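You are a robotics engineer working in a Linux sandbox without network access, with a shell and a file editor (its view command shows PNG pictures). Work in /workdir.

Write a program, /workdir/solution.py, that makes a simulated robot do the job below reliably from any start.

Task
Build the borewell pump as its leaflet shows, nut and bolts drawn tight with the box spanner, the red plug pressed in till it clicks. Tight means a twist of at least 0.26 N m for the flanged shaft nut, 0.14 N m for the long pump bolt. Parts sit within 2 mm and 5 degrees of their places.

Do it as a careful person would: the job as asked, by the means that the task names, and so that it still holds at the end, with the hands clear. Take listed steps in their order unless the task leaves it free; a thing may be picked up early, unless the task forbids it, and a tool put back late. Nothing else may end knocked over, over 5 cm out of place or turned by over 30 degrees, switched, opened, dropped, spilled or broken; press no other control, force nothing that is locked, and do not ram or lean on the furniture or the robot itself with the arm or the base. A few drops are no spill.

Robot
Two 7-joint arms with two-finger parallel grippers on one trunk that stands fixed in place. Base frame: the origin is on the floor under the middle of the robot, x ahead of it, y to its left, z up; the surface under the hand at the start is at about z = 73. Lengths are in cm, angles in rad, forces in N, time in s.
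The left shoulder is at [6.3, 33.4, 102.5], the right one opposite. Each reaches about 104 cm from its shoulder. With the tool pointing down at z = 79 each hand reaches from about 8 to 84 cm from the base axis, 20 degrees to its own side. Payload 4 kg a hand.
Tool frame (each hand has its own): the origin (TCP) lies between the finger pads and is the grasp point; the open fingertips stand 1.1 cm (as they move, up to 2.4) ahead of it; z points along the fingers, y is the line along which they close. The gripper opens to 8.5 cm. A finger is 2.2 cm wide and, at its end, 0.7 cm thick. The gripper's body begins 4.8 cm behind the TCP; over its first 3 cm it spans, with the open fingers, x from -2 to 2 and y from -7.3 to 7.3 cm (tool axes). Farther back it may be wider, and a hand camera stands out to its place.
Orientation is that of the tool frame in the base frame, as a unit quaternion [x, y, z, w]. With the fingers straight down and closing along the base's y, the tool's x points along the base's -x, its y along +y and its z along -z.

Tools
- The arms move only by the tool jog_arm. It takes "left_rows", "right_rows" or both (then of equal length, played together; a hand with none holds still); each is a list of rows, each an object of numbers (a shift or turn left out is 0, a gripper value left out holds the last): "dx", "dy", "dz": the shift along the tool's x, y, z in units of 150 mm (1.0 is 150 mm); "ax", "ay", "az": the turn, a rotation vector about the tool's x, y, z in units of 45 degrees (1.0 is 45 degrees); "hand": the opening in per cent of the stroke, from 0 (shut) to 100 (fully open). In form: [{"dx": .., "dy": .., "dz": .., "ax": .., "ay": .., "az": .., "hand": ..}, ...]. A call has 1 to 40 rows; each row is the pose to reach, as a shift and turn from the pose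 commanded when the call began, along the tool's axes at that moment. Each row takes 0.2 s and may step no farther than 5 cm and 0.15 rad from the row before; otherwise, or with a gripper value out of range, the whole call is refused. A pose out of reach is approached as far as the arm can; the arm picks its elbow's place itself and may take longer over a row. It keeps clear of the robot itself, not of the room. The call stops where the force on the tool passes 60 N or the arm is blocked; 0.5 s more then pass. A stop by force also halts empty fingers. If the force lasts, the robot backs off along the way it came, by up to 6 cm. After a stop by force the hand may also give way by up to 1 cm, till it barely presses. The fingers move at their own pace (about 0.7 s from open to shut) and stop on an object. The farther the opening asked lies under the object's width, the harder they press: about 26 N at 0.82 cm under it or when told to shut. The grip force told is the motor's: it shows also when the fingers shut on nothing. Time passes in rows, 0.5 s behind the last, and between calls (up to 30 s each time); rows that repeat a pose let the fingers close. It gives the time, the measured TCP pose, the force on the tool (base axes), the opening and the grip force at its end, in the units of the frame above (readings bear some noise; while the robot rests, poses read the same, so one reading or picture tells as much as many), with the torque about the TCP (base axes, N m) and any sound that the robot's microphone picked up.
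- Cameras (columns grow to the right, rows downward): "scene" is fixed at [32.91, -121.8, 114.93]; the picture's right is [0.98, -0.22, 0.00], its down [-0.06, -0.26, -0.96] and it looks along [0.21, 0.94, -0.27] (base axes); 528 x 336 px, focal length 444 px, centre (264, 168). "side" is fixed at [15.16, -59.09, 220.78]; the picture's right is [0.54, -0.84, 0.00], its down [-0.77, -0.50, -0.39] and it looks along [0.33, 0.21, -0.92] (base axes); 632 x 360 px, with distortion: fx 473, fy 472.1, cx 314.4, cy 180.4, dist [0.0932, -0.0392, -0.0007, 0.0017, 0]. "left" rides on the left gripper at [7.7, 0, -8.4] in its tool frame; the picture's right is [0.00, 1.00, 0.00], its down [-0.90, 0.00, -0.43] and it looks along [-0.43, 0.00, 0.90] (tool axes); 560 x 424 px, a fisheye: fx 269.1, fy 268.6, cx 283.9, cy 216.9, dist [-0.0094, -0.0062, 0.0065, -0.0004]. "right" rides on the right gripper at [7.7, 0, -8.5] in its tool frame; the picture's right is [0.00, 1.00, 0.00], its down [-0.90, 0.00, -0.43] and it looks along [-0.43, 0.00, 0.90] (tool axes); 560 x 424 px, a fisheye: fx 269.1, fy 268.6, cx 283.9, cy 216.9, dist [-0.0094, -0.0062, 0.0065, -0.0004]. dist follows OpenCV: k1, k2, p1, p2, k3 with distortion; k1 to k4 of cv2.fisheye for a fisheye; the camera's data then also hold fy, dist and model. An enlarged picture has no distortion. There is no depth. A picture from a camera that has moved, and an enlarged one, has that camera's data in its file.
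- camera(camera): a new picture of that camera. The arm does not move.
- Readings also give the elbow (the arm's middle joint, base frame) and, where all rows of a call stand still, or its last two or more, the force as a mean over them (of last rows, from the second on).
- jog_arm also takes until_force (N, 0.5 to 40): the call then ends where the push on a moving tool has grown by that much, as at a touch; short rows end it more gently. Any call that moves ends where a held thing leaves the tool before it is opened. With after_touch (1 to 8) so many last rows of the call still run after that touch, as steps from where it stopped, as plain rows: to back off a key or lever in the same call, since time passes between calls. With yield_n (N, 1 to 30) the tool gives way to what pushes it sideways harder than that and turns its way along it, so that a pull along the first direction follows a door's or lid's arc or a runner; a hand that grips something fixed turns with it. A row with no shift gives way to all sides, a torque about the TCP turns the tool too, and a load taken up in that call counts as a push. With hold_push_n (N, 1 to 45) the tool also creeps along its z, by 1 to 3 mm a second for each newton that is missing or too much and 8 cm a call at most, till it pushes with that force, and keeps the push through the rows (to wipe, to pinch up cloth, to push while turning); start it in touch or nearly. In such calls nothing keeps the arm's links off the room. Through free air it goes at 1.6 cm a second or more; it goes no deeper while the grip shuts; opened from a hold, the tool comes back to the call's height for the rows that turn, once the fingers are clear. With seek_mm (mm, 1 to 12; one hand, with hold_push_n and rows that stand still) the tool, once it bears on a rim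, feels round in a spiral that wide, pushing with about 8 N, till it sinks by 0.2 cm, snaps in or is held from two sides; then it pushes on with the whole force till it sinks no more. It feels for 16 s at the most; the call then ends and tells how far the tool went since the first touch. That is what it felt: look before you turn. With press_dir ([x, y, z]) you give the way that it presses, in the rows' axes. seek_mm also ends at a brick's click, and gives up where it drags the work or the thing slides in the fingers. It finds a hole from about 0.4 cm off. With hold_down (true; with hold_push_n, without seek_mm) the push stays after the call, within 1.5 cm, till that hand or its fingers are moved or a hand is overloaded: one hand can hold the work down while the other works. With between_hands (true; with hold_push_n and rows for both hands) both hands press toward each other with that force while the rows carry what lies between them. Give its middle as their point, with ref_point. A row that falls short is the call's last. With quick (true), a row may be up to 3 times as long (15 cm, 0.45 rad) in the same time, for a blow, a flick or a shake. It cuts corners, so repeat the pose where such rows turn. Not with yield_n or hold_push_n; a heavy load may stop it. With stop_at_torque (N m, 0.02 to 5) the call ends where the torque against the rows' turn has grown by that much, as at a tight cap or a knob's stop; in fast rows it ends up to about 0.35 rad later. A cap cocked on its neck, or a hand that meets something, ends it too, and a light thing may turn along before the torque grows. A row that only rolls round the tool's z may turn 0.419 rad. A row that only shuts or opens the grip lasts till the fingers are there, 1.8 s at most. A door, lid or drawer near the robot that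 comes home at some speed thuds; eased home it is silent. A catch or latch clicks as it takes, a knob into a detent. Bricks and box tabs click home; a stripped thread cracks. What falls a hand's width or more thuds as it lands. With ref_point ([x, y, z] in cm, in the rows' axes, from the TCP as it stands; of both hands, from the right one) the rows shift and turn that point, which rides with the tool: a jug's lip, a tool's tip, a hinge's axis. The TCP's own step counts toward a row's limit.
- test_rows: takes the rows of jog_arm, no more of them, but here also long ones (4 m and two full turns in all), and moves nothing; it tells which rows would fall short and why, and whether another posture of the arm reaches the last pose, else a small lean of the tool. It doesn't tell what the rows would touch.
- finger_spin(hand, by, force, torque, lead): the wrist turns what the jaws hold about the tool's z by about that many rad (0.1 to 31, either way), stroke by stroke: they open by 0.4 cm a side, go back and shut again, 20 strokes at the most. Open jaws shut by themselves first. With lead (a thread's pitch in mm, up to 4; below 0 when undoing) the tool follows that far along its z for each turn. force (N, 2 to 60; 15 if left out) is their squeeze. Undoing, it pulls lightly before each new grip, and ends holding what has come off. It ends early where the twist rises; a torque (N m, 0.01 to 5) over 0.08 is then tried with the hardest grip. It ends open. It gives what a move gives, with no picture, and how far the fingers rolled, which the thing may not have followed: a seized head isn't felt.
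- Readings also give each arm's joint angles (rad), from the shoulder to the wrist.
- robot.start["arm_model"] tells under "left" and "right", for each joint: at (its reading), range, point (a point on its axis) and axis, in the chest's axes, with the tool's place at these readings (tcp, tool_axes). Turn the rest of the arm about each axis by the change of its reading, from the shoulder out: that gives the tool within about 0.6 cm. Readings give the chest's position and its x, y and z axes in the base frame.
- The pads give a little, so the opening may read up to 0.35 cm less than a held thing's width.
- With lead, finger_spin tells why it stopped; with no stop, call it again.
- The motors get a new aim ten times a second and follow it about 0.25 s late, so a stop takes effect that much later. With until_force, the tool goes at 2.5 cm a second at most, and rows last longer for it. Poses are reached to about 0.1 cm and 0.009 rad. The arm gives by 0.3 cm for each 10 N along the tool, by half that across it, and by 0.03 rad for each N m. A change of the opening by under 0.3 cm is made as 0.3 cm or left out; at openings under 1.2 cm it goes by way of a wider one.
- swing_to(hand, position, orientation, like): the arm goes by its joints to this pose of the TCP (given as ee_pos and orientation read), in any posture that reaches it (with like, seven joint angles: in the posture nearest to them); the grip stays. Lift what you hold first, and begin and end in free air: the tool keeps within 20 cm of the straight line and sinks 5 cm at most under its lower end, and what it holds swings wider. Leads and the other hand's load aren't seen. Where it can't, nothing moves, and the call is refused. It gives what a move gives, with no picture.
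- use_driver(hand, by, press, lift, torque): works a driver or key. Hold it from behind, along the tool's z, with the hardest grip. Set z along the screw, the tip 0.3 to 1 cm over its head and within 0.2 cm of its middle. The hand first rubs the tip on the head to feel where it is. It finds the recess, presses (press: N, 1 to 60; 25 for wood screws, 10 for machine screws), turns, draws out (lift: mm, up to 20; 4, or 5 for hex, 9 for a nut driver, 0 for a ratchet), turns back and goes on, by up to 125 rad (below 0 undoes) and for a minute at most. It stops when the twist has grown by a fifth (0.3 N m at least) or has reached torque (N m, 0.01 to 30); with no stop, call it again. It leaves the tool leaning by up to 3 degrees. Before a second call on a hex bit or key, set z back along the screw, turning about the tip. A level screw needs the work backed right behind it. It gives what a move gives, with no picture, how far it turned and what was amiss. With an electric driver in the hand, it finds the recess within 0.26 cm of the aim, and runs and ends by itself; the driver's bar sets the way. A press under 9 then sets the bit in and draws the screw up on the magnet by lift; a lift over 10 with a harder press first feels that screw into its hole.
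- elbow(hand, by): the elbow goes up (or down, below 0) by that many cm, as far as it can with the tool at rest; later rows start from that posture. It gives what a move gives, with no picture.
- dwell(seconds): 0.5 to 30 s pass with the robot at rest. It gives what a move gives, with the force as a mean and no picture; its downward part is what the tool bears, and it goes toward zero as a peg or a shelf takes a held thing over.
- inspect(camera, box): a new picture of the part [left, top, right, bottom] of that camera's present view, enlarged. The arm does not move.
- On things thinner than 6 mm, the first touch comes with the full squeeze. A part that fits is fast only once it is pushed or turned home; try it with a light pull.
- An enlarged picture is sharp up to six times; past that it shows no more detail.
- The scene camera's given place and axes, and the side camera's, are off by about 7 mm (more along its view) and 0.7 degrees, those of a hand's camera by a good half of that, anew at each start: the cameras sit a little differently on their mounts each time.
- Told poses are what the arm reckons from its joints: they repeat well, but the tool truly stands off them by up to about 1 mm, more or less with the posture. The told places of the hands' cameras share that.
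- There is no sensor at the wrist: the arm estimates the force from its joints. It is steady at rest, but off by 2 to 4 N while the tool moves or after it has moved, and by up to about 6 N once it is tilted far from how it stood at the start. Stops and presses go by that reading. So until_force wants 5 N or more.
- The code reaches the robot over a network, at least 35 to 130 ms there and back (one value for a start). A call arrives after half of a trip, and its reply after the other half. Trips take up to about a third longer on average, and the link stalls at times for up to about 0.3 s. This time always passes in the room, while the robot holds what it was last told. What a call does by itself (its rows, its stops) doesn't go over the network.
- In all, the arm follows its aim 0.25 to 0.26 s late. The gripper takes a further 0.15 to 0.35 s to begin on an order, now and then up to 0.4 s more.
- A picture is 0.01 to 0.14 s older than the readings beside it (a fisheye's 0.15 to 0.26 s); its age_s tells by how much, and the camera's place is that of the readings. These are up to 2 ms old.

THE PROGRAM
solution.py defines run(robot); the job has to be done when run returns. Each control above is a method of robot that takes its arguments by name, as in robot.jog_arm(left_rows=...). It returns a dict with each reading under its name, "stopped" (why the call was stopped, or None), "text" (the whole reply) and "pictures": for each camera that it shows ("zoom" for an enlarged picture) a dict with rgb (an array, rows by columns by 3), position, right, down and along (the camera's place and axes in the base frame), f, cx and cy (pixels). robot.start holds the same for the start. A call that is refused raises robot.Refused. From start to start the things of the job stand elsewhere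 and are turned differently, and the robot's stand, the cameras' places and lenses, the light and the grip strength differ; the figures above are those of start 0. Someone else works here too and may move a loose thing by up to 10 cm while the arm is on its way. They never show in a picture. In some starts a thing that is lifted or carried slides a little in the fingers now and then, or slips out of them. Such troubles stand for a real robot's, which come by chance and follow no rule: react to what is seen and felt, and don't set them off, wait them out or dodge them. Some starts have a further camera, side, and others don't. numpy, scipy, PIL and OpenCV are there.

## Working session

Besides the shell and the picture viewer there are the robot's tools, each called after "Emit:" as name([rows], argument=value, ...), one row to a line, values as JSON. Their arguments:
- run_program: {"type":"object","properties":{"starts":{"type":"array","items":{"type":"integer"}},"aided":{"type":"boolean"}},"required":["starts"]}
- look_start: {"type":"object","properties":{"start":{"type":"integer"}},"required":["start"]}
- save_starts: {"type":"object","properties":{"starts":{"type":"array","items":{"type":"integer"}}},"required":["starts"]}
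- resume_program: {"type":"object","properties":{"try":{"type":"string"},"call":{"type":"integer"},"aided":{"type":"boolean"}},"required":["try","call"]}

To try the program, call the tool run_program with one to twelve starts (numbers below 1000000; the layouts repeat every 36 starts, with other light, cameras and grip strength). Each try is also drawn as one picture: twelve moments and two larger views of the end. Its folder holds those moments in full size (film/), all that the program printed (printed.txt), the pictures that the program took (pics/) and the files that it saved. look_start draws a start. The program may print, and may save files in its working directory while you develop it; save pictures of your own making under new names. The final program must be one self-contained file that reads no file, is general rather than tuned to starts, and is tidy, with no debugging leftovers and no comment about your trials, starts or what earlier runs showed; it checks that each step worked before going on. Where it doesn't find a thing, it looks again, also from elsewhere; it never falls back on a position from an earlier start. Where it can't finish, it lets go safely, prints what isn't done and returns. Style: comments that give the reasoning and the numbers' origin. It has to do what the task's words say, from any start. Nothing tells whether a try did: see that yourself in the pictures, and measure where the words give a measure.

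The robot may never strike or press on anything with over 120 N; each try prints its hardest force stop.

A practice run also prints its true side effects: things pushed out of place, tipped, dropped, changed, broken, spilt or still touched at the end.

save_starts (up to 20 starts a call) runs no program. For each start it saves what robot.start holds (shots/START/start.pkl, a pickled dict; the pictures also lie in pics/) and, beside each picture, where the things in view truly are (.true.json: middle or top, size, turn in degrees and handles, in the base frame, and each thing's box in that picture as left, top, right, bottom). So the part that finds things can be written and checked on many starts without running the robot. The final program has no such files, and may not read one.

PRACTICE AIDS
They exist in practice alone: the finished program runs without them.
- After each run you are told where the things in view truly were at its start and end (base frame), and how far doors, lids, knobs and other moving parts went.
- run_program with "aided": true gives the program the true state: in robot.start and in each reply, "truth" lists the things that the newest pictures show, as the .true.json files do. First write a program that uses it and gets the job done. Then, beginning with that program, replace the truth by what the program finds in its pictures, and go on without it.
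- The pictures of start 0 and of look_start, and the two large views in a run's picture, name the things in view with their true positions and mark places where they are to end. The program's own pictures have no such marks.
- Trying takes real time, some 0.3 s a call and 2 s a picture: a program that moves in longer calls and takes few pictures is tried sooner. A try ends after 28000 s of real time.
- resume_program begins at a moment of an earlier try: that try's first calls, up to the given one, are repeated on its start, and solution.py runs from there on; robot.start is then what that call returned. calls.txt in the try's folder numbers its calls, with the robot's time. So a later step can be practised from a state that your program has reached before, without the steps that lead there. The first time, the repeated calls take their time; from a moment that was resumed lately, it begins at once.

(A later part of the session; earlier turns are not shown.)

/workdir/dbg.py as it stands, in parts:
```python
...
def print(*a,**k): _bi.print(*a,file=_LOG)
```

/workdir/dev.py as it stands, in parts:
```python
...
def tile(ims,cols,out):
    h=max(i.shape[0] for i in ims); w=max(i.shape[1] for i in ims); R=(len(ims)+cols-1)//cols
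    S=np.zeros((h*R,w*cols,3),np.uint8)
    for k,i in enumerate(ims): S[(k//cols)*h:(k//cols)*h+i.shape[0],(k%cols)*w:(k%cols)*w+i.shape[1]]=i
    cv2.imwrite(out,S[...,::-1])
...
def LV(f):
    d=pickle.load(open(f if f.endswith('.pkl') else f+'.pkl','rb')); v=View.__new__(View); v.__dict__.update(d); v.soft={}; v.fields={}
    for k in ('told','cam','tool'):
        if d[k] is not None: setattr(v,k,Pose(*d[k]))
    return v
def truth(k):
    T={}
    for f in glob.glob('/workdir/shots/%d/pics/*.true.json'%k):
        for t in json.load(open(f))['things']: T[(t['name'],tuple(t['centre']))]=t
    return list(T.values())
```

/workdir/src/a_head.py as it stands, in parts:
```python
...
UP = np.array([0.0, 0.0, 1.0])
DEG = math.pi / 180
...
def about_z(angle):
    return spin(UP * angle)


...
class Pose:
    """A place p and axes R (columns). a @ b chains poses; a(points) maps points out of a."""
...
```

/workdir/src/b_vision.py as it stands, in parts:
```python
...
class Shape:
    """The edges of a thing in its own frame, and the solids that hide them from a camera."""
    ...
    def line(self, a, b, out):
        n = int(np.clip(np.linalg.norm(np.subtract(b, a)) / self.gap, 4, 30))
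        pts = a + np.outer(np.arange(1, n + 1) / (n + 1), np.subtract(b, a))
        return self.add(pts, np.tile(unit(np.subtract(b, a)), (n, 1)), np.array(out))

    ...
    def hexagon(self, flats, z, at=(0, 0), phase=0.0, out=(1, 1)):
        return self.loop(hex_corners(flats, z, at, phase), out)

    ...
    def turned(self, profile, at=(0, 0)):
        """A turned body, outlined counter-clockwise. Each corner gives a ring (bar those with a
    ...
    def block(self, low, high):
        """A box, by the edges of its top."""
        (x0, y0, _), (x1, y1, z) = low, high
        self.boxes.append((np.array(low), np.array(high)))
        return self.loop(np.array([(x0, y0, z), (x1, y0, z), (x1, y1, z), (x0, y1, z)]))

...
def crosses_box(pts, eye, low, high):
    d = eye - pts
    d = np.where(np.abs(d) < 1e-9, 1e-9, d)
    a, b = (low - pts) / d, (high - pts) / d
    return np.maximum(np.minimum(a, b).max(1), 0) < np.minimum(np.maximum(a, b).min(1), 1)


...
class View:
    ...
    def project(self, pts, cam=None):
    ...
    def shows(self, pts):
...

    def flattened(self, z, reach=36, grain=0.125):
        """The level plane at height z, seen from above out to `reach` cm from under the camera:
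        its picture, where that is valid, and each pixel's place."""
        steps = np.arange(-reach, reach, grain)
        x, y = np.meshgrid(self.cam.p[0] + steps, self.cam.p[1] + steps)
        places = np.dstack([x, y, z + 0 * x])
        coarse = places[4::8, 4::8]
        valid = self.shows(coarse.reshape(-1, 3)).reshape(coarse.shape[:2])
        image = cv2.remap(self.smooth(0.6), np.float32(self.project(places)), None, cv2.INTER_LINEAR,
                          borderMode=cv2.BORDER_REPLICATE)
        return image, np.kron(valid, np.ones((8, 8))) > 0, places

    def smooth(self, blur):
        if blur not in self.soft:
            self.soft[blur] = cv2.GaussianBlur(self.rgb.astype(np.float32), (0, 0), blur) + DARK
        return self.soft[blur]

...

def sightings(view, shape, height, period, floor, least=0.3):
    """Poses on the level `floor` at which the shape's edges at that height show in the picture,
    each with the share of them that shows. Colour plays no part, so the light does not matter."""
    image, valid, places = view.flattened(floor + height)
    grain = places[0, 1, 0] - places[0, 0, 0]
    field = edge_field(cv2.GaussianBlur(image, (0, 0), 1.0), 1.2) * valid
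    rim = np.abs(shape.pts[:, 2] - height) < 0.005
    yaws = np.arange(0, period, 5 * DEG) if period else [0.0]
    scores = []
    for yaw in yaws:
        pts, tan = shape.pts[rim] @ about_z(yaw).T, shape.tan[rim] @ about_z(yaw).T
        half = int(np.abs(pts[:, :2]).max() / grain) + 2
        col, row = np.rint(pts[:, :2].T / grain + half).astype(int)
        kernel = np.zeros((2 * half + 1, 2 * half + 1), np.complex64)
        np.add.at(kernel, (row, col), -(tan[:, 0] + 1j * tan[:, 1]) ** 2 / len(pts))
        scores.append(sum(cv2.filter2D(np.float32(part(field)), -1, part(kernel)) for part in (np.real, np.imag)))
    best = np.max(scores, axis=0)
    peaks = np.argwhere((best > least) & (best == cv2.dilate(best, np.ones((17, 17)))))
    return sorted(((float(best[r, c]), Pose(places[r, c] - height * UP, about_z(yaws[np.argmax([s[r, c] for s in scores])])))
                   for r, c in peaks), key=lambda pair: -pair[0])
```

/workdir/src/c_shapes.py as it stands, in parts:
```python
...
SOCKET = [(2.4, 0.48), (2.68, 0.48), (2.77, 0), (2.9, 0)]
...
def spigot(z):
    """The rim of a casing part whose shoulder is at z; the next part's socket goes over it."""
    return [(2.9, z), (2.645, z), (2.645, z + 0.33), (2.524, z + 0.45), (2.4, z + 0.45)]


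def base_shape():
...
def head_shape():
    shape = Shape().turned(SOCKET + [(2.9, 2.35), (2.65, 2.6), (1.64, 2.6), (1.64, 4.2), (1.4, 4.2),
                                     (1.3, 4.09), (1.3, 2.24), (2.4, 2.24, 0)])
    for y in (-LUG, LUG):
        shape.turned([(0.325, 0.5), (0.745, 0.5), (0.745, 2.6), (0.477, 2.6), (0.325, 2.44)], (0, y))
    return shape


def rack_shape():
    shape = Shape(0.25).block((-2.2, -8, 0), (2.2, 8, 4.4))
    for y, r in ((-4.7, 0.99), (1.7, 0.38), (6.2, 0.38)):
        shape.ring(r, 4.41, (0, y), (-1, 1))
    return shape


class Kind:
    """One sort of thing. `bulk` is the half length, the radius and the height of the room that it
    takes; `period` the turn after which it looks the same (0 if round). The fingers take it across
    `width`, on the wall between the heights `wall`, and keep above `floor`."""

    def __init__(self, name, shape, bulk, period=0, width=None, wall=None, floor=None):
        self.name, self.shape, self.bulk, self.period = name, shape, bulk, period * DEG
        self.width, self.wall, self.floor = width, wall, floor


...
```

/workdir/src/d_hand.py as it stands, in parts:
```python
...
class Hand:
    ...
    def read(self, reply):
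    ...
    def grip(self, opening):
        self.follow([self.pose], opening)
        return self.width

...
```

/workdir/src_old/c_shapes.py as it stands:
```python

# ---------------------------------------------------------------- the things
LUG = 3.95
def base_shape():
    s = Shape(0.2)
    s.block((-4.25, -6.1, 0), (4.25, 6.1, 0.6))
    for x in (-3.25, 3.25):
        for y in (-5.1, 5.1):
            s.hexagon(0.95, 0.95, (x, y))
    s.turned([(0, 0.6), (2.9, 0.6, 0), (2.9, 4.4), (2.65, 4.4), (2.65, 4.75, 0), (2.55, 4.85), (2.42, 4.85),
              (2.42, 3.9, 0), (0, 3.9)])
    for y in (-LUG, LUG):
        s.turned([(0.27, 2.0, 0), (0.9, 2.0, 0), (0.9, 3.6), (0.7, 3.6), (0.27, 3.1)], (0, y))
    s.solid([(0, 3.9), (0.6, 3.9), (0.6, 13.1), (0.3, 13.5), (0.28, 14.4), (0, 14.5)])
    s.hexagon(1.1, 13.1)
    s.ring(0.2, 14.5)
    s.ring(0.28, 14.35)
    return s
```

Emit:
run_program(starts=[0,2,4,5,9,11])

```text
start 0: the program ran to its end; ended at 79 s after 51 calls; force stops 0; side effects: none; picture: runs/011_start0/film.png
truly, at the start (base frame, cm): fibre thrust washer middle [63.7, -3.8, 74.7], turned -90.0 degrees; black stage impeller middle [40.2, -0.5, 74.0], turned -94.0 degrees; cream diffuser bowl middle [57.6, -49.4, 74.2], turned 7.0 degrees; black stage impeller middle [38.3, -24.7, 74.0], turned 118.0 degrees; cream diffuser bowl middle [39.7, -43.2, 74.2], turned 95.0 degrees; black stage impeller middle [42.0, -15.7, 74.0], turned 62.0 degrees; cream diffuser bowl middle [49.1, -42.6, 74.2], turned 105.0 degrees; black stage impeller middle [47.3, -4.3, 74.0], turned -80.0 degrees; cream diffuser bowl middle [74.3, -61.6, 74.2], turned 61.0 degrees; bronze shaft sleeve middle [79.2, 6.7, 73.6], turned 149.0 degrees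; grey valve body middle [70.8, -27.1, 74.9], turned 45.0 degrees; blue valve poppet middle [53.1, 9.6, 74.3], turned 50.0 degrees; brass discharge head middle [67.9, -44.1, 75.1], turned 58.0 degrees; flanged shaft nut middle [63.7, -8.5, 74.7], turned -90.0 degrees; long pump bolt middle [71.8, 4.5, 81.7], turned -90.0 degrees; long pump bolt middle [72.2, 0.4, 81.7], turned -90.0 degrees
truly, at the end (base frame, cm): fibre thrust washer middle [63.7, -3.8, 74.7], turned -90.0 degrees; black stage impeller middle [40.2, -0.5, 74.0], turned -94.0 degrees; cream diffuser bowl middle [57.6, -49.4, 74.2], turned 7.0 degrees; black stage impeller middle [38.3, -24.7, 74.0], turned 118.0 degrees; cream diffuser bowl middle [39.7, -43.2, 74.2], turned 95.0 degrees; black stage impeller middle [42.0, -15.7, 74.0], turned 62.0 degrees; cream diffuser bowl middle [49.1, -42.6, 74.2], turned 105.0 degrees; black stage impeller middle [47.3, -4.3, 74.0], turned -80.0 degrees; cream diffuser bowl middle [74.3, -61.6, 74.2], turned 61.0 degrees; bronze shaft sleeve middle [79.2, 6.7, 73.6], turned 149.0 degrees; grey valve body middle [70.8, -27.1, 74.9], turned 45.0 degrees; blue valve poppet middle [53.1, 9.6, 74.3], turned 50.0 degrees; brass discharge head middle [67.9, -44.1, 75.1], turned 58.0 degrees; flanged shaft nut middle [63.7, -8.5, 74.7], turned -90.0 degrees; long pump bolt middle [71.8, 4.5, 81.7], turned -90.0 degrees; long pump bolt middle [72.2, 0.4, 81.7], turned -90.0 degrees

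start 2: the program ran to its end; ended at 77 s after 51 calls; force stops 0; side effects: none; picture: runs/011_start2/film.png
truly, at the start (base frame, cm): fibre thrust washer middle [63.7, -3.8, 74.7], turned -90.0 degrees; black stage impeller middle [57.6, 9.5, 74.0], turned 60.0 degrees; cream diffuser bowl middle [42.5, -41.7, 74.2], turned 17.0 degrees; black stage impeller middle [40.9, -12.5, 74.0], turned -172.0 degrees; cream diffuser bowl middle [39.6, -59.2, 74.2], turned 112.0 degrees; black stage impeller middle [71.8, -21.4, 74.0], turned 130.0 degrees; cream diffuser bowl middle [47.4, -22.6, 74.2], turned -100.0 degrees; black stage impeller middle [49.6, -9.5, 74.0], turned -99.0 degrees; cream diffuser bowl middle [64.0, -37.4, 74.2], turned 87.0 degrees; bronze shaft sleeve middle [89.0, 3.1, 73.6], turned 133.0 degrees; grey valve body middle [53.6, -39.9, 74.9], turned 72.0 degrees; blue valve poppet middle [47.0, 13.7, 74.3], turned 34.0 degrees; brass discharge head middle [47.9, -70.6, 75.1], turned -33.0 degrees; flanged shaft nut middle [63.7, -8.5, 74.7], turned -90.0 degrees; long pump bolt middle [71.8, 4.5, 81.7], turned -90.0 degrees; long pump bolt middle [72.2, 0.4, 81.7], turned -90.0 degrees
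truly, at the end (base frame, cm): fibre thrust washer middle [63.7, -3.8, 74.7], turned -90.0 degrees; black stage impeller middle [57.6, 9.5, 74.0], turned 60.0 degrees; cream diffuser bowl middle [42.5, -41.7, 74.2], turned 17.0 degrees; black stage impeller middle [40.9, -12.5, 74.0], turned -172.0 degrees; cream diffuser bowl middle [39.6, -59.2, 74.2], turned 112.0 degrees; black stage impeller middle [71.8, -21.4, 74.0], turned 130.0 degrees; cream diffuser bowl middle [47.4, -22.6, 74.2], turned -100.0 degrees; black stage impeller middle [49.6, -9.5, 74.0], turned -99.0 degrees; cream diffuser bowl middle [64.0, -37.4, 74.2], turned 87.0 degrees; bronze shaft sleeve middle [89.0, 3.1, 73.6], turned 133.0 degrees; grey valve body middle [53.6, -39.9, 74.9], turned 72.0 degrees; blue valve poppet middle [47.0, 13.7, 74.3], turned 34.0 degrees; brass discharge head middle [47.9, -70.6, 75.1], turned -33.0 degrees; flanged shaft nut middle [63.7, -8.5, 74.7], turned -90.0 degrees; long pump bolt middle [71.8, 4.5, 81.7], turned -90.0 degrees; long pump bolt middle [72.2, 0.4, 81.7], turned -90.0 degrees

start 4: the program ran to its end; ended at 76 s after 51 calls; force stops 0; side effects: none; picture: runs/011_start4/film.png
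truly, at the start (base frame, cm): fibre thrust washer middle [68.7, -8.8, 74.7], turned -90.0 degrees; black stage impeller middle [67.0, 3.2, 74.0], turned 8.0 degrees; cream diffuser bowl middle [47.4, -57.8, 74.2], turned 60.0 degrees; black stage impeller middle [58.7, 11.5, 74.0], turned 17.0 degrees; cream diffuser bowl middle [46.2, -74.6, 74.2], turned -132.0 degrees; black stage impeller middle [72.8, -40.4, 74.0], turned 0.0 degrees; cream diffuser bowl middle [44.2, -36.1, 74.2], turned 10.0 degrees; black stage impeller middle [51.3, -28.0, 74.0], turned 104.0 degrees; cream diffuser bowl middle [83.8, -61.2, 74.2], turned 82.0 degrees; bronze shaft sleeve middle [71.2, -20.0, 73.6], turned 14.0 degrees; grey valve body middle [51.2, -45.3, 74.9], turned -166.0 degrees; blue valve poppet middle [57.1, 1.0, 74.3], turned 69.0 degrees; brass discharge head middle [68.7, -61.7, 75.1], turned 88.0 degrees; flanged shaft nut middle [68.7, -13.5, 74.7], turned -90.0 degrees; long pump bolt middle [76.8, -0.5, 81.7], turned -90.0 degrees; long pump bolt middle [77.2, -4.6, 81.7], turned -90.0 degrees
truly, at the end (base frame, cm): fibre thrust washer middle [68.7, -8.8, 74.7], turned -90.0 degrees; black stage impeller middle [67.0, 3.2, 74.0], turned 8.0 degrees; cream diffuser bowl middle [47.4, -57.8, 74.2], turned 60.0 degrees; black stage impeller middle [58.7, 11.5, 74.0], turned 17.0 degrees; cream diffuser bowl middle [46.2, -74.6, 74.2], turned -132.0 degrees; black stage impeller middle [72.8, -40.4, 74.0], turned 0.0 degrees; cream diffuser bowl middle [44.2, -36.1, 74.2], turned 10.0 degrees; black stage impeller middle [51.3, -28.0, 74.0], turned 104.0 degrees; cream diffuser bowl middle [83.8, -61.2, 74.2], turned 82.0 degrees; bronze shaft sleeve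 middle [71.2, -20.0, 73.6], turned 14.0 degrees; grey valve body middle [51.2, -45.3, 74.9], turned -166.0 degrees; blue valve poppet middle [57.1, 1.0, 74.3], turned 69.0 degrees; brass discharge head middle [68.7, -61.7, 75.1], turned 88.0 degrees; flanged shaft nut middle [68.7, -13.5, 74.7], turned -90.0 degrees; long pump bolt middle [76.8, -0.5, 81.7], turned -90.0 degrees; long pump bolt middle [77.2, -4.6, 81.7], turned -90.0 degrees

start 5: the program ran to its end; ended at 78 s after 51 calls; force stops 0; side effects: none; picture: runs/011_start5/film.png
truly, at the start (base frame, cm): fibre thrust washer middle [63.7, -3.8, 74.7], turned -90.0 degrees; black stage impeller middle [50.6, -35.6, 74.0], turned 2.0 degrees; cream diffuser bowl middle [52.7, -6.8, 74.2], turned -50.0 degrees; black stage impeller middle [37.9, -24.9, 74.0], turned -93.0 degrees; cream diffuser bowl middle [32.4, -52.3, 74.2], turned -169.0 degrees; black stage impeller middle [73.4, -27.2, 74.0], turned 81.0 degrees; cream diffuser bowl middle [69.0, -15.8, 74.2], turned -98.0 degrees; black stage impeller middle [68.7, 14.0, 74.0], turned -31.0 degrees; cream diffuser bowl middle [52.5, -42.8, 74.2], turned 4.0 degrees; bronze shaft sleeve middle [56.9, 7.9, 73.6], turned 0.0 degrees; grey valve body middle [65.7, -33.3, 74.9], turned -176.0 degrees; blue valve poppet middle [54.5, 18.4, 74.3], turned -108.0 degrees; brass discharge head middle [77.0, -55.0, 75.1], turned 7.0 degrees; flanged shaft nut middle [63.9, -9.8, 74.4], turned -86.0 degrees; long pump bolt middle [71.8, 4.5, 81.7], turned -90.0 degrees; long pump bolt middle [72.2, 0.4, 81.7], turned -90.0 degrees
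truly, at the end (base frame, cm): fibre thrust washer middle [63.7, -3.8, 74.7], turned -90.0 degrees; black stage impeller middle [50.6, -35.6, 74.0], turned 2.0 degrees; cream diffuser bowl middle [52.7, -6.8, 74.2], turned -50.0 degrees; black stage impeller middle [37.9, -24.9, 74.0], turned -93.0 degrees; cream diffuser bowl middle [32.4, -52.3, 74.2], turned -169.0 degrees; black stage impeller middle [73.4, -27.2, 74.0], turned 81.0 degrees; cream diffuser bowl middle [69.0, -15.8, 74.2], turned -98.0 degrees; black stage impeller middle [68.7, 14.0, 74.0], turned -31.0 degrees; cream diffuser bowl middle [52.5, -42.8, 74.2], turned 4.0 degrees; bronze shaft sleeve middle [56.9, 7.9, 73.6], turned 0.0 degrees; grey valve body middle [65.7, -33.3, 74.9], turned -176.0 degrees; blue valve poppet middle [54.5, 18.4, 74.3], turned -108.0 degrees; brass discharge head middle [77.0, -55.0, 75.1], turned 7.0 degrees; flanged shaft nut middle [63.9, -9.8, 74.4], turned -86.0 degrees; long pump bolt middle [71.8, 4.5, 81.7], turned -90.0 degrees; long pump bolt middle [72.2, 0.4, 81.7], turned -90.0 degrees

start 9: the program ran to its end; ended at 84 s after 51 calls; force stops 0; side effects: none; picture: runs/011_start9/film.png
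truly, at the start (base frame, cm): fibre thrust washer middle [63.7, -3.8, 74.7], turned -90.0 degrees; black stage impeller middle [81.2, -0.1, 74.0], turned 10.0 degrees; cream diffuser bowl middle [41.8, -26.2, 74.2], turned 97.0 degrees; black stage impeller middle [38.8, 7.2, 74.0], turned 37.0 degrees; cream diffuser bowl middle [63.6, -64.1, 74.2], turned 110.0 degrees; black stage impeller middle [65.6, -36.0, 74.0], turned 122.0 degrees; cream diffuser bowl middle [69.2, -20.8, 74.2], turned 101.0 degrees; black stage impeller middle [53.9, 5.9, 74.0], turned -9.0 degrees; cream diffuser bowl middle [46.3, -50.5, 74.2], turned -45.0 degrees; bronze shaft sleeve middle [45.5, 1.2, 73.6], turned 94.0 degrees; grey valve body middle [55.9, -39.7, 74.9], turned 88.0 degrees; blue valve poppet middle [77.5, 10.9, 74.3], turned 61.0 degrees; brass discharge head middle [69.1, -47.4, 75.1], turned -21.0 degrees; flanged shaft nut middle [63.7, -8.5, 74.7], turned -90.0 degrees; long pump bolt middle [71.8, 4.5, 81.7], turned -90.0 degrees; long pump bolt middle [72.2, 0.4, 81.7], turned -90.0 degrees
truly, at the end (base frame, cm): fibre thrust washer middle [63.7, -3.8, 74.7], turned -90.0 degrees; black stage impeller middle [81.2, -0.1, 74.0], turned 10.0 degrees; cream diffuser bowl middle [41.8, -26.2, 74.2], turned 97.0 degrees; black stage impeller middle [38.8, 7.2, 74.0], turned 37.0 degrees; cream diffuser bowl middle [63.6, -64.1, 74.2], turned 110.0 degrees; black stage impeller middle [65.6, -36.0, 74.0], turned 122.0 degrees; cream diffuser bowl middle [69.2, -20.8, 74.2], turned 101.0 degrees; black stage impeller middle [53.9, 5.9, 74.0], turned -9.0 degrees; cream diffuser bowl middle [46.3, -50.5, 74.2], turned -45.0 degrees; bronze shaft sleeve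 middle [45.5, 1.2, 73.6], turned 94.0 degrees; grey valve body middle [55.9, -39.7, 74.9], turned 88.0 degrees; blue valve poppet middle [77.5, 10.9, 74.3], turned 61.0 degrees; brass discharge head middle [69.1, -47.4, 75.1], turned -21.0 degrees; flanged shaft nut middle [63.7, -8.5, 74.7], turned -90.0 degrees; long pump bolt middle [71.8, 4.5, 81.7], turned -90.0 degrees; long pump bolt middle [72.2, 0.4, 81.7], turned -90.0 degrees

start 11: the program ran to its end; ended at 83 s after 51 calls; force stops 0; side effects: none; picture: runs/011_start11/film.png
truly, at the start (base frame, cm): fibre thrust washer middle [63.7, -3.8, 74.7], turned -90.0 degrees; black stage impeller middle [63.0, 10.7, 74.0], turned -70.0 degrees; cream diffuser bowl middle [58.8, -36.6, 74.2], turned 176.0 degrees; black stage impeller middle [30.8, 1.5, 74.0], turned 109.0 degrees; cream diffuser bowl middle [67.6, -33.9, 74.2], turned 147.0 degrees; black stage impeller middle [31.4, -23.8, 74.0], turned -104.0 degrees; cream diffuser bowl middle [40.3, -47.6, 74.2], turned 71.0 degrees; black stage impeller middle [51.7, -3.7, 74.0], turned 105.0 degrees; cream diffuser bowl middle [54.3, -53.6, 74.2], turned 19.0 degrees; bronze shaft sleeve middle [77.4, 1.2, 73.6], turned -35.0 degrees; grey valve body middle [68.9, -17.0, 74.9], turned 90.0 degrees; blue valve poppet middle [63.0, 18.0, 74.3], turned -8.0 degrees; brass discharge head middle [57.9, -71.0, 75.1], turned -13.0 degrees; flanged shaft nut middle [63.7, -8.5, 74.7], turned -90.0 degrees; long pump bolt middle [71.8, 4.5, 81.7], turned -90.0 degrees; long pump bolt middle [72.2, 0.4, 81.7], turned -90.0 degrees
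truly, at the end (base frame, cm): fibre thrust washer middle [63.7, -3.8, 74.7], turned -90.0 degrees; black stage impeller middle [63.0, 10.7, 74.0], turned -70.0 degrees; cream diffuser bowl middle [58.8, -36.6, 74.2], turned 176.0 degrees; black stage impeller middle [30.8, 1.5, 74.0], turned 109.0 degrees; cream diffuser bowl middle [67.6, -33.9, 74.2], turned 147.0 degrees; black stage impeller middle [31.4, -23.8, 74.0], turned -104.0 degrees; cream diffuser bowl middle [40.3, -47.6, 74.2], turned 71.0 degrees; black stage impeller middle [51.7, -3.7, 74.0], turned 105.0 degrees; cream diffuser bowl middle [54.3, -53.6, 74.2], turned 19.0 degrees; bronze shaft sleeve middle [77.4, 1.2, 73.6], turned -35.0 degrees; grey valve body middle [68.9, -17.0, 74.9], turned 90.0 degrees; blue valve poppet middle [63.0, 18.0, 74.3], turned -8.0 degrees; brass discharge head middle [57.9, -71.0, 75.1], turned -13.0 degrees; flanged shaft nut middle [63.7, -8.5, 74.7], turned -90.0 degrees; long pump bolt middle [71.8, 4.5, 81.7], turned -90.0 degrees; long pump bolt middle [72.2, 0.4, 81.7], turned -90.0 degrees
```

```bash
cd /workdir && grep -h '^base' runs/011_*/log.txt; python3 - <<'E'
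from dev import *
tile([LV('runs/011_start%d/st1'%k).rgb for k in (0,2,4,5,9,11)],3,'v/a.png')
E
```

```text
base [ 57.597 -25.135  72.995] 0.01504876145234165 fix [ 0.086 -0.208  1.079  0.212 -0.035  0.092] mount [ 7.679  0.006 -8.393]
base [ 57.359 -25.04   73.058] -0.3285734934139406 fix [-0.165 -0.067 -0.357  0.177 -0.     0.363] mount [ 7.637 -0.005 -8.397]
base [ 57.488 -25.012  73.019] -0.0459458214369325 fix [-0.535 -0.107  0.904 -0.053 -0.764 -0.182] mount [ 7.657  0.002 -8.413]
base [ 62.557 -29.901  73.072] 0.12372104485849715 fix [-0.163  0.332  0.045  0.138 -0.071 -0.141] mount [ 7.634 -0.002 -8.388]
base [ 57.466 -24.912  73.066] 0.18496007166269718 fix [-0.143 -0.239 -0.049 -0.044  0.514  0.316] mount [ 7.661 -0.008 -8.404]
base [ 57.405 -24.982  73.074] -0.040432650879884006 fix [ 0.231  0.146 -0.415 -0.319  0.326 -0.135] mount [ 7.645 -0.004 -8.402]
```

View /workdir/v/a.png

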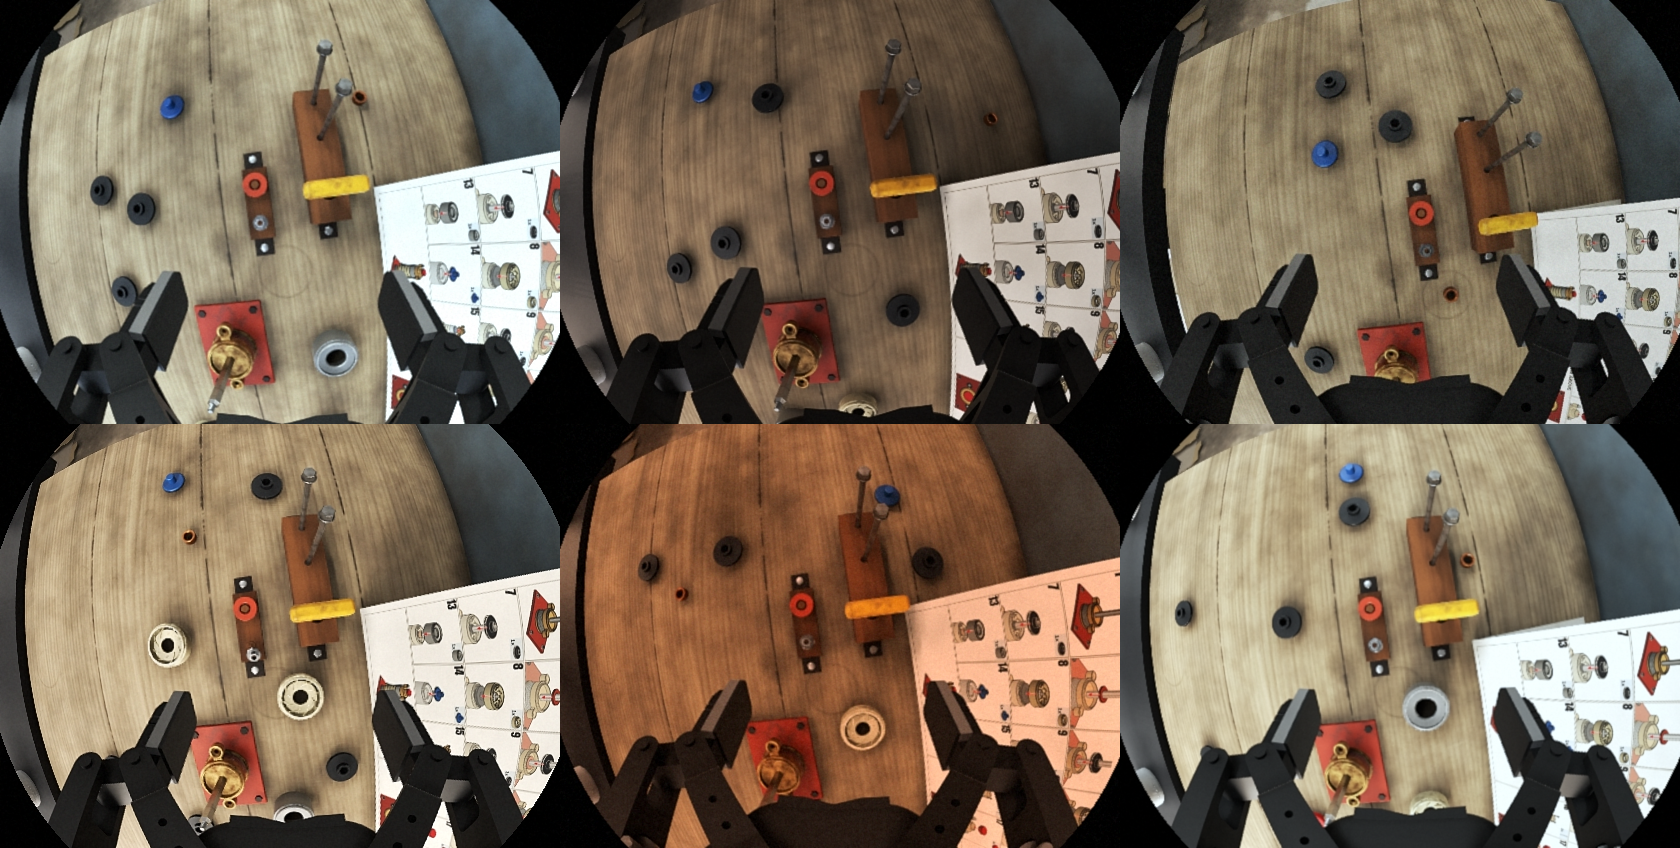

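```bash
cd /workdir && cat > t1.py <<'E'
from dev import *
RUNS={7:'runs/010_start7',**{k:'runs/011_start%d'%k for k in (0,2,4,5,9,11)}}
PL={7:(36.3,-45.9)}
def views(k):
    fp,fR,bp,bR=pickle.load(open(RUNS[k]+'/fix.pkl','rb')); out=[]
    for i in range(7):
        v=LV(RUNS[k]+'/st%d'%i); v.cam=v.told@Pose(fp,fR); out.append(v)
    return out,Pose(bp,bR)
AN={'impeller':(1.1,2.0,1.2),'bowl':(1.3,2.7,2),'body':(1.6,2.7,3.4),'head':(1.5,2.6,2.8),'poppet':(0,1.6,1.1),'sleeve':(.6,.9,1.0),'washer':(.85,1.35,1.9),'nut':(.4,.85,1.6)}
if __name__=='__main__':
  S={}
  for k in RUNS:
    V,b=views(k)
    for v in V:
        im,valid,pl=v.flattened(73); tab=np.median(np.log(im[valid&(pl[...,0]>22)&(pl[...,0]<78)&(pl[...,1]>-82)]),0)
        def samp(n,c,r0,r1,z):
            a=np.linspace(0,6.28,24)[:,None]; r=np.linspace(r0,r1,4)[None]
            P=np.c_[(c[0]+r*np.cos(a)).ravel(),(c[1]+r*np.sin(a)).ravel(),np.full(96,73+z)]
            if not v.shows(P).all() or np.hypot(*(v.cam.p[:2]-c[:2]))>30: return
            x=np.log(cv2.remap(v.smooth(.6),np.float32(v.project(P))[None],None,cv2.INTER_LINEAR)[0])-tab
            S.setdefault(n,{}).setdefault(k,[]).append(np.median(np.c_[x[:,0]-x[:,1],x[:,2]-x[:,1],x[:,1]],0))
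        for t in truth(k):
            n=t['name'].split()[-1]
            if n in AN: samp(n,np.array(t['centre']),*AN[n])
        samp('plate',b([3.6,0,0]),0,.4,.55); samp('rack',b([13.6,22,0]),0,.5,4.4); samp('tray',b([6.2,18.7,0]),0,.4,.6); samp('handle',b([14.5,18.8,0]),0,.5,9.7)
        samp('leaflet',b([23,-5,0]),0,.6,2.4)
        for q in ((-8,0),(0,30),(-20,30),(25,35),(10,-50),(-25,-20)): samp('table',b([*q,0]),0,.7,0)
  for n in S:
    A=np.vstack([np.array(x) for x in S[n].values()])
    print(n,len(A),'med',np.median(A,0),'min',A.min(0),'max',A.max(0),' | 9:',np.median(S[n].get(9,[[0]*3]),0))
E
python3 t1.py
```

```text
bowl 67 med [-0.092  0.055  0.283] min [-0.116 -0.021  0.153] max [-0.057  0.122  0.428]  | 9: [-0.1    0.034  0.355]
impeller 67 med [-0.136  0.219 -0.878] min [-0.198  0.174 -1.221] max [-0.091  0.245 -0.404]  | 9: [-0.185  0.236 -0.857]
nut 21 med [-0.104  0.193 -0.215] min [-0.195  0.149 -0.489] max [-0.064  0.231  0.615]  | 9: [-0.119  0.188 -0.169]
plate 27 med [ 0.513  0.037 -0.769] min [ 0.102 -0.217 -0.933] max [ 0.756  0.124 -0.443]  | 9: [ 0.516  0.058 -0.758]
tray 23 med [ 0.24  -0.08  -0.656] min [ 0.162 -0.142 -0.823] max [ 0.327  0.014 -0.464]  | 9: [ 0.186 -0.018 -0.629]
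leaflet 20 med [-0.117  0.173  0.429] min [-0.193 -0.129 -0.693] max [0.327 0.217 0.687]  | 9: [-0.19   0.171  0.606]
table 70 med [-0.007  0.004  0.02 ] min [-0.045 -0.055 -0.365] max [0.046 0.074 0.154]  | 9: [-0.01   0.004  0.031]
washer 21 med [ 0.666 -0.013 -0.474] min [ 0.256 -0.107 -0.69 ] max [ 0.727  0.132 -0.008]  | 9: [ 0.645  0.037 -0.438]
sleeve 12 med [ 0.237 -0.082 -0.54 ] min [ 0.165 -0.115 -0.685] max [ 0.292 -0.033 -0.442]  | 9: [ 0.213 -0.039 -0.462]
poppet 12 med [-0.535  0.691 -0.574] min [-0.626  0.627 -0.826] max [-0.484  0.767 -0.393]  | 9: [-0.577  0.675 -0.663]
rack 14 med [ 0.196 -0.369 -0.136] min [ 0.033 -0.801 -0.518] max [ 0.317 -0.08   0.31 ]  | 9: [ 0.197 -0.326 -0.11 ]
handle 14 med [ 0.083 -0.69   0.201] min [-0.002 -0.762  0.083] max [ 0.219 -0.495  0.415]  | 9: [ 0.111 -0.608  0.289]
head 14 med [ 0.123 -0.199 -0.382] min [ 0.108 -0.248 -0.569] max [ 0.18  -0.135 -0.167]  | 9: [ 0.113 -0.155 -0.397]
body 24 med [-0.135  0.197  0.022] min [-0.157  0.172 -0.182] max [-0.101  0.235  0.225]  | 9: [-0.151  0.195  0.063]
```

```bash
cd /workdir && python3 - <<'E'
s=open('src/b_vision.py').read()
i=s.index("    def flattened("); j=s.index("    def smooth(")
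s=s[:i]+s[j:]
s=s[:s.index("\n\ndef sightings")]
open('src/b_vision.py','w').write(s)
s=open('src/c_shapes.py').read()
i=s.index("class Kind:")
s=s[:i]+'''def leaflet_shape():
    """The leaflet's board: its foot runs along y, and it leans back toward x at 60 degrees."""
    shape = Shape(1.0)
    left, right, up = np.array([0, 21.3, 0.05]), np.array([0, -21.3, 0.05]), np.array([15, 0, 26])
    return shape.line(left, right, UP).line(left, left + up, UP).line(right, right + up, UP)


class Kind:
    """One sort of thing.
    bulk: the room that it takes, a box of half sizes x and y grown by a radius, and its height.
    colour: log(red / green), log(blue / green) and log(green), each less the table's; taken so,
    they stay the same in any light. `face` is the height at which most of that colour shows.
    period: the turn in degrees after which it looks the same (0 if it is round).
    grip: the width across which the fingers take it, the heights between which that wall runs,
    and the least height that the fingertips have to keep."""

    def __init__(self, name, shape, bulk, colour, face, period=0, grip=(0, 0, 0, 0)):
        self.name, self.shape, self.bulk, self.colour, self.face = name, shape, bulk, colour, face
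        self.period, self.radius, self.height = period * DEG, bulk[2], bulk[3]
        self.width, self.wall, self.floor = grip[0], grip[1:3], grip[3]


BROWN, STEEL = (0.24, -0.08, -0.55), (-0.13, 0.2, 0.0)
BASE = Kind('base', base_shape(), (4.6, 6.6, 0, 0.55), (0.51, 0.04, -0.75), 0.55, 180)
RACK = Kind('rack', rack_shape(), (2.2, 8, 0, 4.4), BROWN, 3.5, 180)
TRAY = Kind('tray', Shape(0.25).block((-1.57, -4.5, 0), (1.57, 4.5, 0.6)), (1.57, 4.5, 0, 0.6), BROWN, 0.6, 180)
LEAFLET = Kind('leaflet', leaflet_shape(), (1.5, 21.3, 0, 2.6), (-0.14, 0.17, 0.5), 2.6, 360)
SPANNER = Kind('spanner', None, (3.2, 0.8, 0, 9.8), (0.08, -0.68, 0.2), 9.3, 180)
WASHER = Kind('washer', Shape().turned([(0.69, 0), (1.5, 0), (1.5, 0.4), (0.756, 0.4), (0.69, 0.32)]),
              (0, 0, 1.5, 0.4), (0.62, 0, -0.45), 0.4, 0, (3.0, 0, 0.4, -0.45))
IMPELLER = Kind('impeller',
                Shape().turned([(0.6, 0, 0), (1.3, 0), (1.3, 0.5), (2.25, 0.5), (2.25, 1.2), (0.9, 1.2),
                                (0.9, 2.0), (0.6, 2.0, 0)]).hexagon(1.16, 2.0, out=(-1, 1)),
                (0, 0, 2.25, 2.0), (-0.14, 0.22, -0.85), 1.0, 60, (4.5, 0.5, 1.2, 0.2))
BOWL = Kind('bowl', Shape().turned(SOCKET + spigot(2.0)).turned([(1, 1.49), (2.11, 1.49), (2.11, 1.6), (1, 1.6)]),
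            (0, 0, 2.9, 2.45), (-0.09, 0.055, 0.28), 1.5, 0, (5.8, 0, 2.0, 0.25))
SLEEVE = Kind('sleeve', Shape().turned([(0.72, 0), (0.945, 0), (0.945, 1.2), (0.748, 1.2), (0.668, 1.1)]),
              (0, 0, 0.945, 1.2), BROWN, 0.7, 0, (1.89, 0, 1.2, 0.2))
NUT = Kind('nut', Shape(0.06).turned([(0.31, 0), (0.95, 0), (0.95, 0.11), (0.875, 0.23), (0.5, 0.23, 0),
                                      (0.5, 1.0, 0), (0.31, 1.0)]).hexagon(1.0, 1.0),
           (0, 0, 0.95, 1.0), STEEL, 0.3, 60, (1.0, 0.23, 1.0, 0.33))
VALVE = Kind('valve body', Shape().turned(SOCKET + spigot(3.4) + [(2.4, 2.95), (1.44, 2.95), (1.35, 2.82),
                                                                  (1.35, 2.6), (2.4, 2.6, 0)]),
             (0, 0, 2.9, 3.85), STEEL, 2.4, 0, (5.8, 0, 3.4, 0.9))
POPPET = Kind('poppet',
              Shape().turned([(0, 0), (1.135, 0), (1.29, 0.15), (1.29, 0.6), (1.9, 0.6), (1.9, 0.8), (1.805, 0.8),
                              (1.805, 0.94), (1.65, 1.1), (0.64, 1.1), (0.64, 2.48), (0.54, 2.6), (0, 2.6)]),
              (0, 0, 1.9, 2.6), (-0.54, 0.69, -0.57), 1.0, 0, (1.28, 1.1, 2.48, 1.25))
HEAD = Kind('head', head_shape(), (0, 1.85, 2.9, 4.2), (0.12, -0.2, -0.35), 1.8, 180, (3.28, 2.6, 4.2, 2.75))
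PLUG = Kind('plug', Shape().turned([(0, 0), (1.25, 0), (1.25, 0.65), (1.8, 0.65), (1.8, 1.55), (1.65, 1.7), (0, 1.7)]),
            (0, 0, 1.8, 1.7), (0.8, 0, -0.7), 1.3, 0, (3.6, 0.65, 1.55, 0.25))
'''
open('src/c_shapes.py','w').write(s)
E
cat > src/f_survey.py <<'E'


# ---------------------------------------------------------------- finding things by their colour

GRAIN = 0.2  # cm per cell of the maps.


class Survey:
    """Maps of the table from a round of pictures, out to the reach of the arms."""

    def __init__(self, views, table, blind=()):
        """`blind` lists boxes (low, high) that hide what is behind them."""
        self.views, self.table, self.blind = views, table, blind
        self.cells = np.dstack(np.meshgrid(np.arange(10, 105, GRAIN), np.arange(-100, 50, GRAIN), 0.0))
        self.tints = []
        for view in views:
            log = np.log(view.smooth(0.6))
            tint = np.dstack([log[..., 0] - log[..., 1], log[..., 2] - log[..., 1], log[..., 1]])
            under, weight = self.sample(view, tint, table)
            self.tints.append(tint - np.median(under[weight > 0.1], axis=0))  # Most of it is bare table.

    def sample(self, view, image, z):
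        """The image on the map's cells at height z, and how well the view shows each of them."""
        places = self.cells[2::5, 2::5] + z * UP
        flat = places.reshape(-1, 3)
        weight = view.shows(flat) * np.clip(1 - np.hypot(*(flat - view.cam.p)[:, :2].T) / 42, 0, 1) ** 2
        for low, high in self.blind:
            weight *= ~crosses_box(flat, view.cam.p, low, high)
        uv, weight = (cv2.resize(np.float32(a), self.cells.shape[1::-1])
                      for a in (view.project(places), cv2.erode(weight.reshape(places.shape[:2]), None)))
        return cv2.remap(image, uv, None, cv2.INTER_LINEAR), weight

    def likeness(self, colour, z):
        """Per cell, the share of the pictures in which it has this colour rather than the table's."""
        total, weights = 0, 1e-4
        for view, tint in zip(self.views, self.tints):
            own = np.linalg.norm((tint - colour) / (np.abs(colour) * 0.15 + [0.05, 0.05, 0.22]), axis=2)
            wood = np.linalg.norm(tint / [0.03, 0.04, 0.3], axis=2)
            like, weight = self.sample(view, np.float32(np.clip((wood - own) / 1.5, 0, 1) * np.clip(3.2 - own, 0, 1)), z)
            total, weights = total + like * weight, weights + weight
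        return np.float32(total / weights)

    def sightings(self, kind, lift=0.0, count=6):
        """The places, best first, where the kind's colour fills its outline but not the band
        around that, as (share, pose)."""
        like = self.likeness(kind.colour, self.table + lift + kind.face)
        a, b, r, _ = kind.bulk
        steps = np.arange(-int((math.hypot(a, b) + r + 2.5) / GRAIN), int((math.hypot(a, b) + r + 2.5) / GRAIN) + 1)
        around = np.dstack(np.meshgrid(steps * GRAIN, steps * GRAIN, 0.0))
        yaws = np.arange(0, kind.period, 5 * DEG) if b else [0.0]
        scores = []
        for yaw in yaws:
            local = around @ about_z(yaw)
            out = np.linalg.norm(np.maximum(np.abs(local[..., :2]) - [a, b], 0), axis=2) - r
            inside, band = out <= 0, (out > 0.5) & (out < 2)
            if kind is LEAFLET:  # Only its foot is sought; the rest of the board rises behind that.
                band &= local[..., 0] < a
            scores.append(cv2.filter2D(like, -1, inside / inside.sum() - 1.5 * band / band.sum()))
        best = np.max(scores, axis=0)
        found = []
        for _ in range(count):
            row, col = np.unravel_index(best.argmax(), best.shape)
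            yaw = yaws[np.argmax([score[row, col] for score in scores])]
            found.append((float(best[row, col]), Pose(self.cells[row, col] + (self.table + lift) * UP, about_z(yaw))))
            cv2.circle(best, (int(col), int(row)), int((max(a, b) + r + 1.5) / GRAIN), -1, -1)
        return found
E
cat > t2.py <<'E'
from t1 import *
for k in RUNS:
    V,b=views(k); t=time.time(); S=Survey(V,b.p[2]); T=truth(k); print('== start',k)
    def what(p):
        for t in T:
            e=np.hypot(*(np.array(t['centre'])-p.p)[:2])
            if e<2: return t['name'].split()[-1][:3]+'%.1f'%e
        return '(%.1f,%.1f,%d)'%(*(p.p-b.p)[:2],p.yaw/DEG)
    for kind,lift,n in ((BASE,0,1),(RACK,0,1),(TRAY,0,1),(LEAFLET,0,1),(SPANNER,0,1),(WASHER,1.5,1),(NUT,1.2,1),(IMPELLER,0,4),(BOWL,0,4),(SLEEVE,0,1),(VALVE,0,1),(POPPET,0,1),(HEAD,0,1),(PLUG,0,1)):
        F=S.sightings(kind,lift,n+1)
        print(kind.name[:4],' '.join('%.2f%s'%(s,what(p)) for s,p in F[:n]),'|%.2f%s'%(F[n][0],what(F[n][1]) if F[n][0]>.6*F[n-1][0] else ''),end='; ')
    print('%.1fs'%(time.time()-t))
E
python3 t2.py
```

```text
== start 7
base 0.62(-0.0,-0.0,0) |0.23; rack 0.69bol1.8 |0.25; tray 0.58(6.4,19.0,0) |0.52(15.4,17.0,89); leaf 0.72(36.2,26.0,-75) |0.72(22.0,2.8,0); span 0.89(14.4,19.0,5) |0.17; wash 0.90was0.1 |0.50; nut 0.92(18.4,32.8,0) |0.90(17.2,39.6,0); impe 0.98imp0.0 0.98imp0.3 0.98imp0.1 0.97imp0.1 |0.52; bowl 0.79bow0.2 0.77bow0.2 0.61bow0.2 0.53bow0.3 |0.45bod0.2; slee 0.88(43.6,-13.6,0) |0.80sle0.1; valv 0.76bod0.1 |0.43; popp 0.85pop0.2 |0.05; head 0.69hea0.1 |0.61(-0.0,0.6,175); plug 0.70was0.2 |0.49(2.8,-4.8,0); 12.1s
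== start 0
base 0.59(0.0,-0.1,0) |0.20; rack 0.71(14.4,23.5,0) |0.23; tray 0.59(6.4,18.9,0) |0.53(16.2,16.7,89); leaf 0.73(41.8,18.7,-85) |0.71(22.2,-2.3,0); span 0.91(14.4,18.9,175) |0.15; wash 0.79was0.2 |0.45; nut 0.95(18.4,40.3,0) |0.94(19.8,33.3,0); impe 0.95imp0.3 0.93imp0.4 0.92imp0.3 0.90imp0.2 |0.54(47.2,0.7,0); bowl 0.81bow0.4 0.77bow0.4 0.74bow0.2 0.73bow0.2 |0.57bod0.1; slee 0.67sle0.5 |0.59(6.4,18.7,0); valv 0.74bod0.1 |0.58(1.4,-70.7,0); popp 0.84pop0.4 |0.05; head 0.65hea0.1 |0.55(0.0,0.3,169); plug 0.66was0.1 |0.47(-3.0,-4.7,0); 11.2s
== start 2
base 0.61(0.1,-0.2,0) |0.22; rack 0.70bol1.8 |0.24; tray 0.57(6.3,19.0,0) |0.52(14.5,16.8,89); leaf 0.73(41.9,18.8,-85) |0.73(22.3,-2.2,0); span 0.80(14.5,18.8,175) |0.15; wash 0.91was0.1 |0.46; nut 0.90(18.7,40.2,0) |0.90(20.1,33.2,0); impe 0.99imp0.1 0.99imp0.0 0.98imp0.2 0.97imp0.1 |0.49; bowl 0.82bow0.0 0.77bow0.3 0.72bow0.1 0.65bow0.3 |0.46(-9.7,60.0,0); slee 0.84sle0.1 |0.67(6.3,18.8,0); valv 0.71bod0.1 |0.50bow0.3; popp 0.85pop0.3 |0.04; head 0.62(-0.1,0.6,5) |0.57hea0.1; plug 0.73was0.2 |0.51(-3.1,4.4,0); 10.4s
== start 4
base 0.64(-0.2,-0.1,0) |0.20; rack 0.64(14.2,23.3,0) |0.26; tray 0.60(6.0,19.1,0) |0.41hea1.1; leaf 0.86(42.2,-21.5,89) |0.73(21.8,-2.1,0); span 0.93(14.4,18.9,5) |0.15; wash 0.82was0.2 |0.43; nut 0.95(22.4,36.5,0) |0.82(23.8,29.5,0); impe 0.98imp0.0 0.97imp0.1 0.96imp0.0 0.95imp0.1 |0.65(24.0,-61.3,0); bowl 0.76bow0.1 0.75bow0.0 0.74bow0.3 0.69bow0.0 |0.54(-40.2,55.7,0); slee 0.74sle0.2 |0.59(5.8,18.7,0); valv 0.75bod0.1 |0.60bow0.0; popp 0.85pop0.1 |0.08; head 0.61hea0.1 |0.54(0.0,0.3,0); plug 0.69was0.2 |0.49(2.8,-4.7,0); 10.6s
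== start 5
base 0.58(-0.1,-0.1,0) |0.19; rack 0.68bol1.5 |0.24; tray 0.56(6.1,19.1,0) |0.53(15.9,16.9,89); leaf 0.73(41.3,19.1,-85) |0.69(22.1,-1.9,0); span 0.91(14.5,18.9,5) |0.16; wash 0.79was0.1 |0.49(-3.1,4.5,0); nut 0.94(18.7,32.9,0) |0.91(17.5,40.1,0); impe 0.97imp0.1 0.95imp0.1 0.95imp0.0 0.90imp0.2 |0.36; bowl 0.71bow0.1 0.71bow0.2 0.68bow0.4 0.57bow0.3 |0.52(-7.7,-62.3,0); slee 0.89(47.3,-1.3,0) |0.59(47.3,12.7,0); valv 0.73bod0.3 |0.60bow0.1; popp 0.85pop0.2 |0.05; head 0.59hea0.2 |0.51(-0.1,0.5,175); plug 0.65was0.2 |0.56(-2.9,-4.7,0); 10.9s
== start 9
base 0.63(-0.0,-0.0,0) |0.23; rack 0.68bol1.8 |0.25; tray 0.55(6.2,19.0,0) |0.52(14.6,17.0,89); leaf 0.72(40.4,20.0,-85) |0.70(21.0,-1.8,0); span 0.89(14.4,19.0,175) |0.15; wash 0.89was0.1 |0.40; nut 0.90(17.2,40.0,0) |0.88(18.6,33.2,0); impe 0.97imp0.1 0.96imp0.2 0.94imp0.0 0.90imp0.2 |0.37; bowl 0.76bow0.2 0.74bow0.3 0.72bow0.2 0.58bow0.2 |0.46(47.4,2.8,0); slee 0.91(44.8,-0.6,0) |0.74sle0.1; valv 0.72bod0.3 |0.46(-9.2,60.0,0); popp 0.80pop0.1 |0.02; head 0.60hea0.1 |0.54(-0.0,0.6,0); plug 0.71was0.2 |0.43; 11.4s
== start 11
base 0.59(0.0,-0.2,0) |0.20; rack 0.66bol1.6 |0.22; tray 0.54(6.2,18.8,5) |0.47(15.6,16.8,89); leaf 0.65(20.6,-5.6,0) |0.51(41.6,-25.0,89); span 0.93(14.6,18.8,5) |0.16; wash 0.77was0.1 |0.49(-3.0,4.6,0); nut 0.94(17.8,40.0,0) |0.93(19.0,32.8,0); impe 0.97imp0.2 0.95imp0.1 0.93imp0.1 0.88imp0.2 |0.38; bowl 0.79bow0.4 0.79bow0.3 0.78bow0.4 0.61bow0.2 |0.59(47.4,-5.0,0); slee 0.93(45.2,-8.8,0) |0.82(44.6,5.4,0); valv 0.75bod0.1 |0.64bow0.4; popp 0.79pop0.4 |0.05; head 0.64hea0.3 |0.52(0.0,0.4,169); plug 0.64was0.1 |0.54(-2.8,-4.6,0); 10.3s
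```

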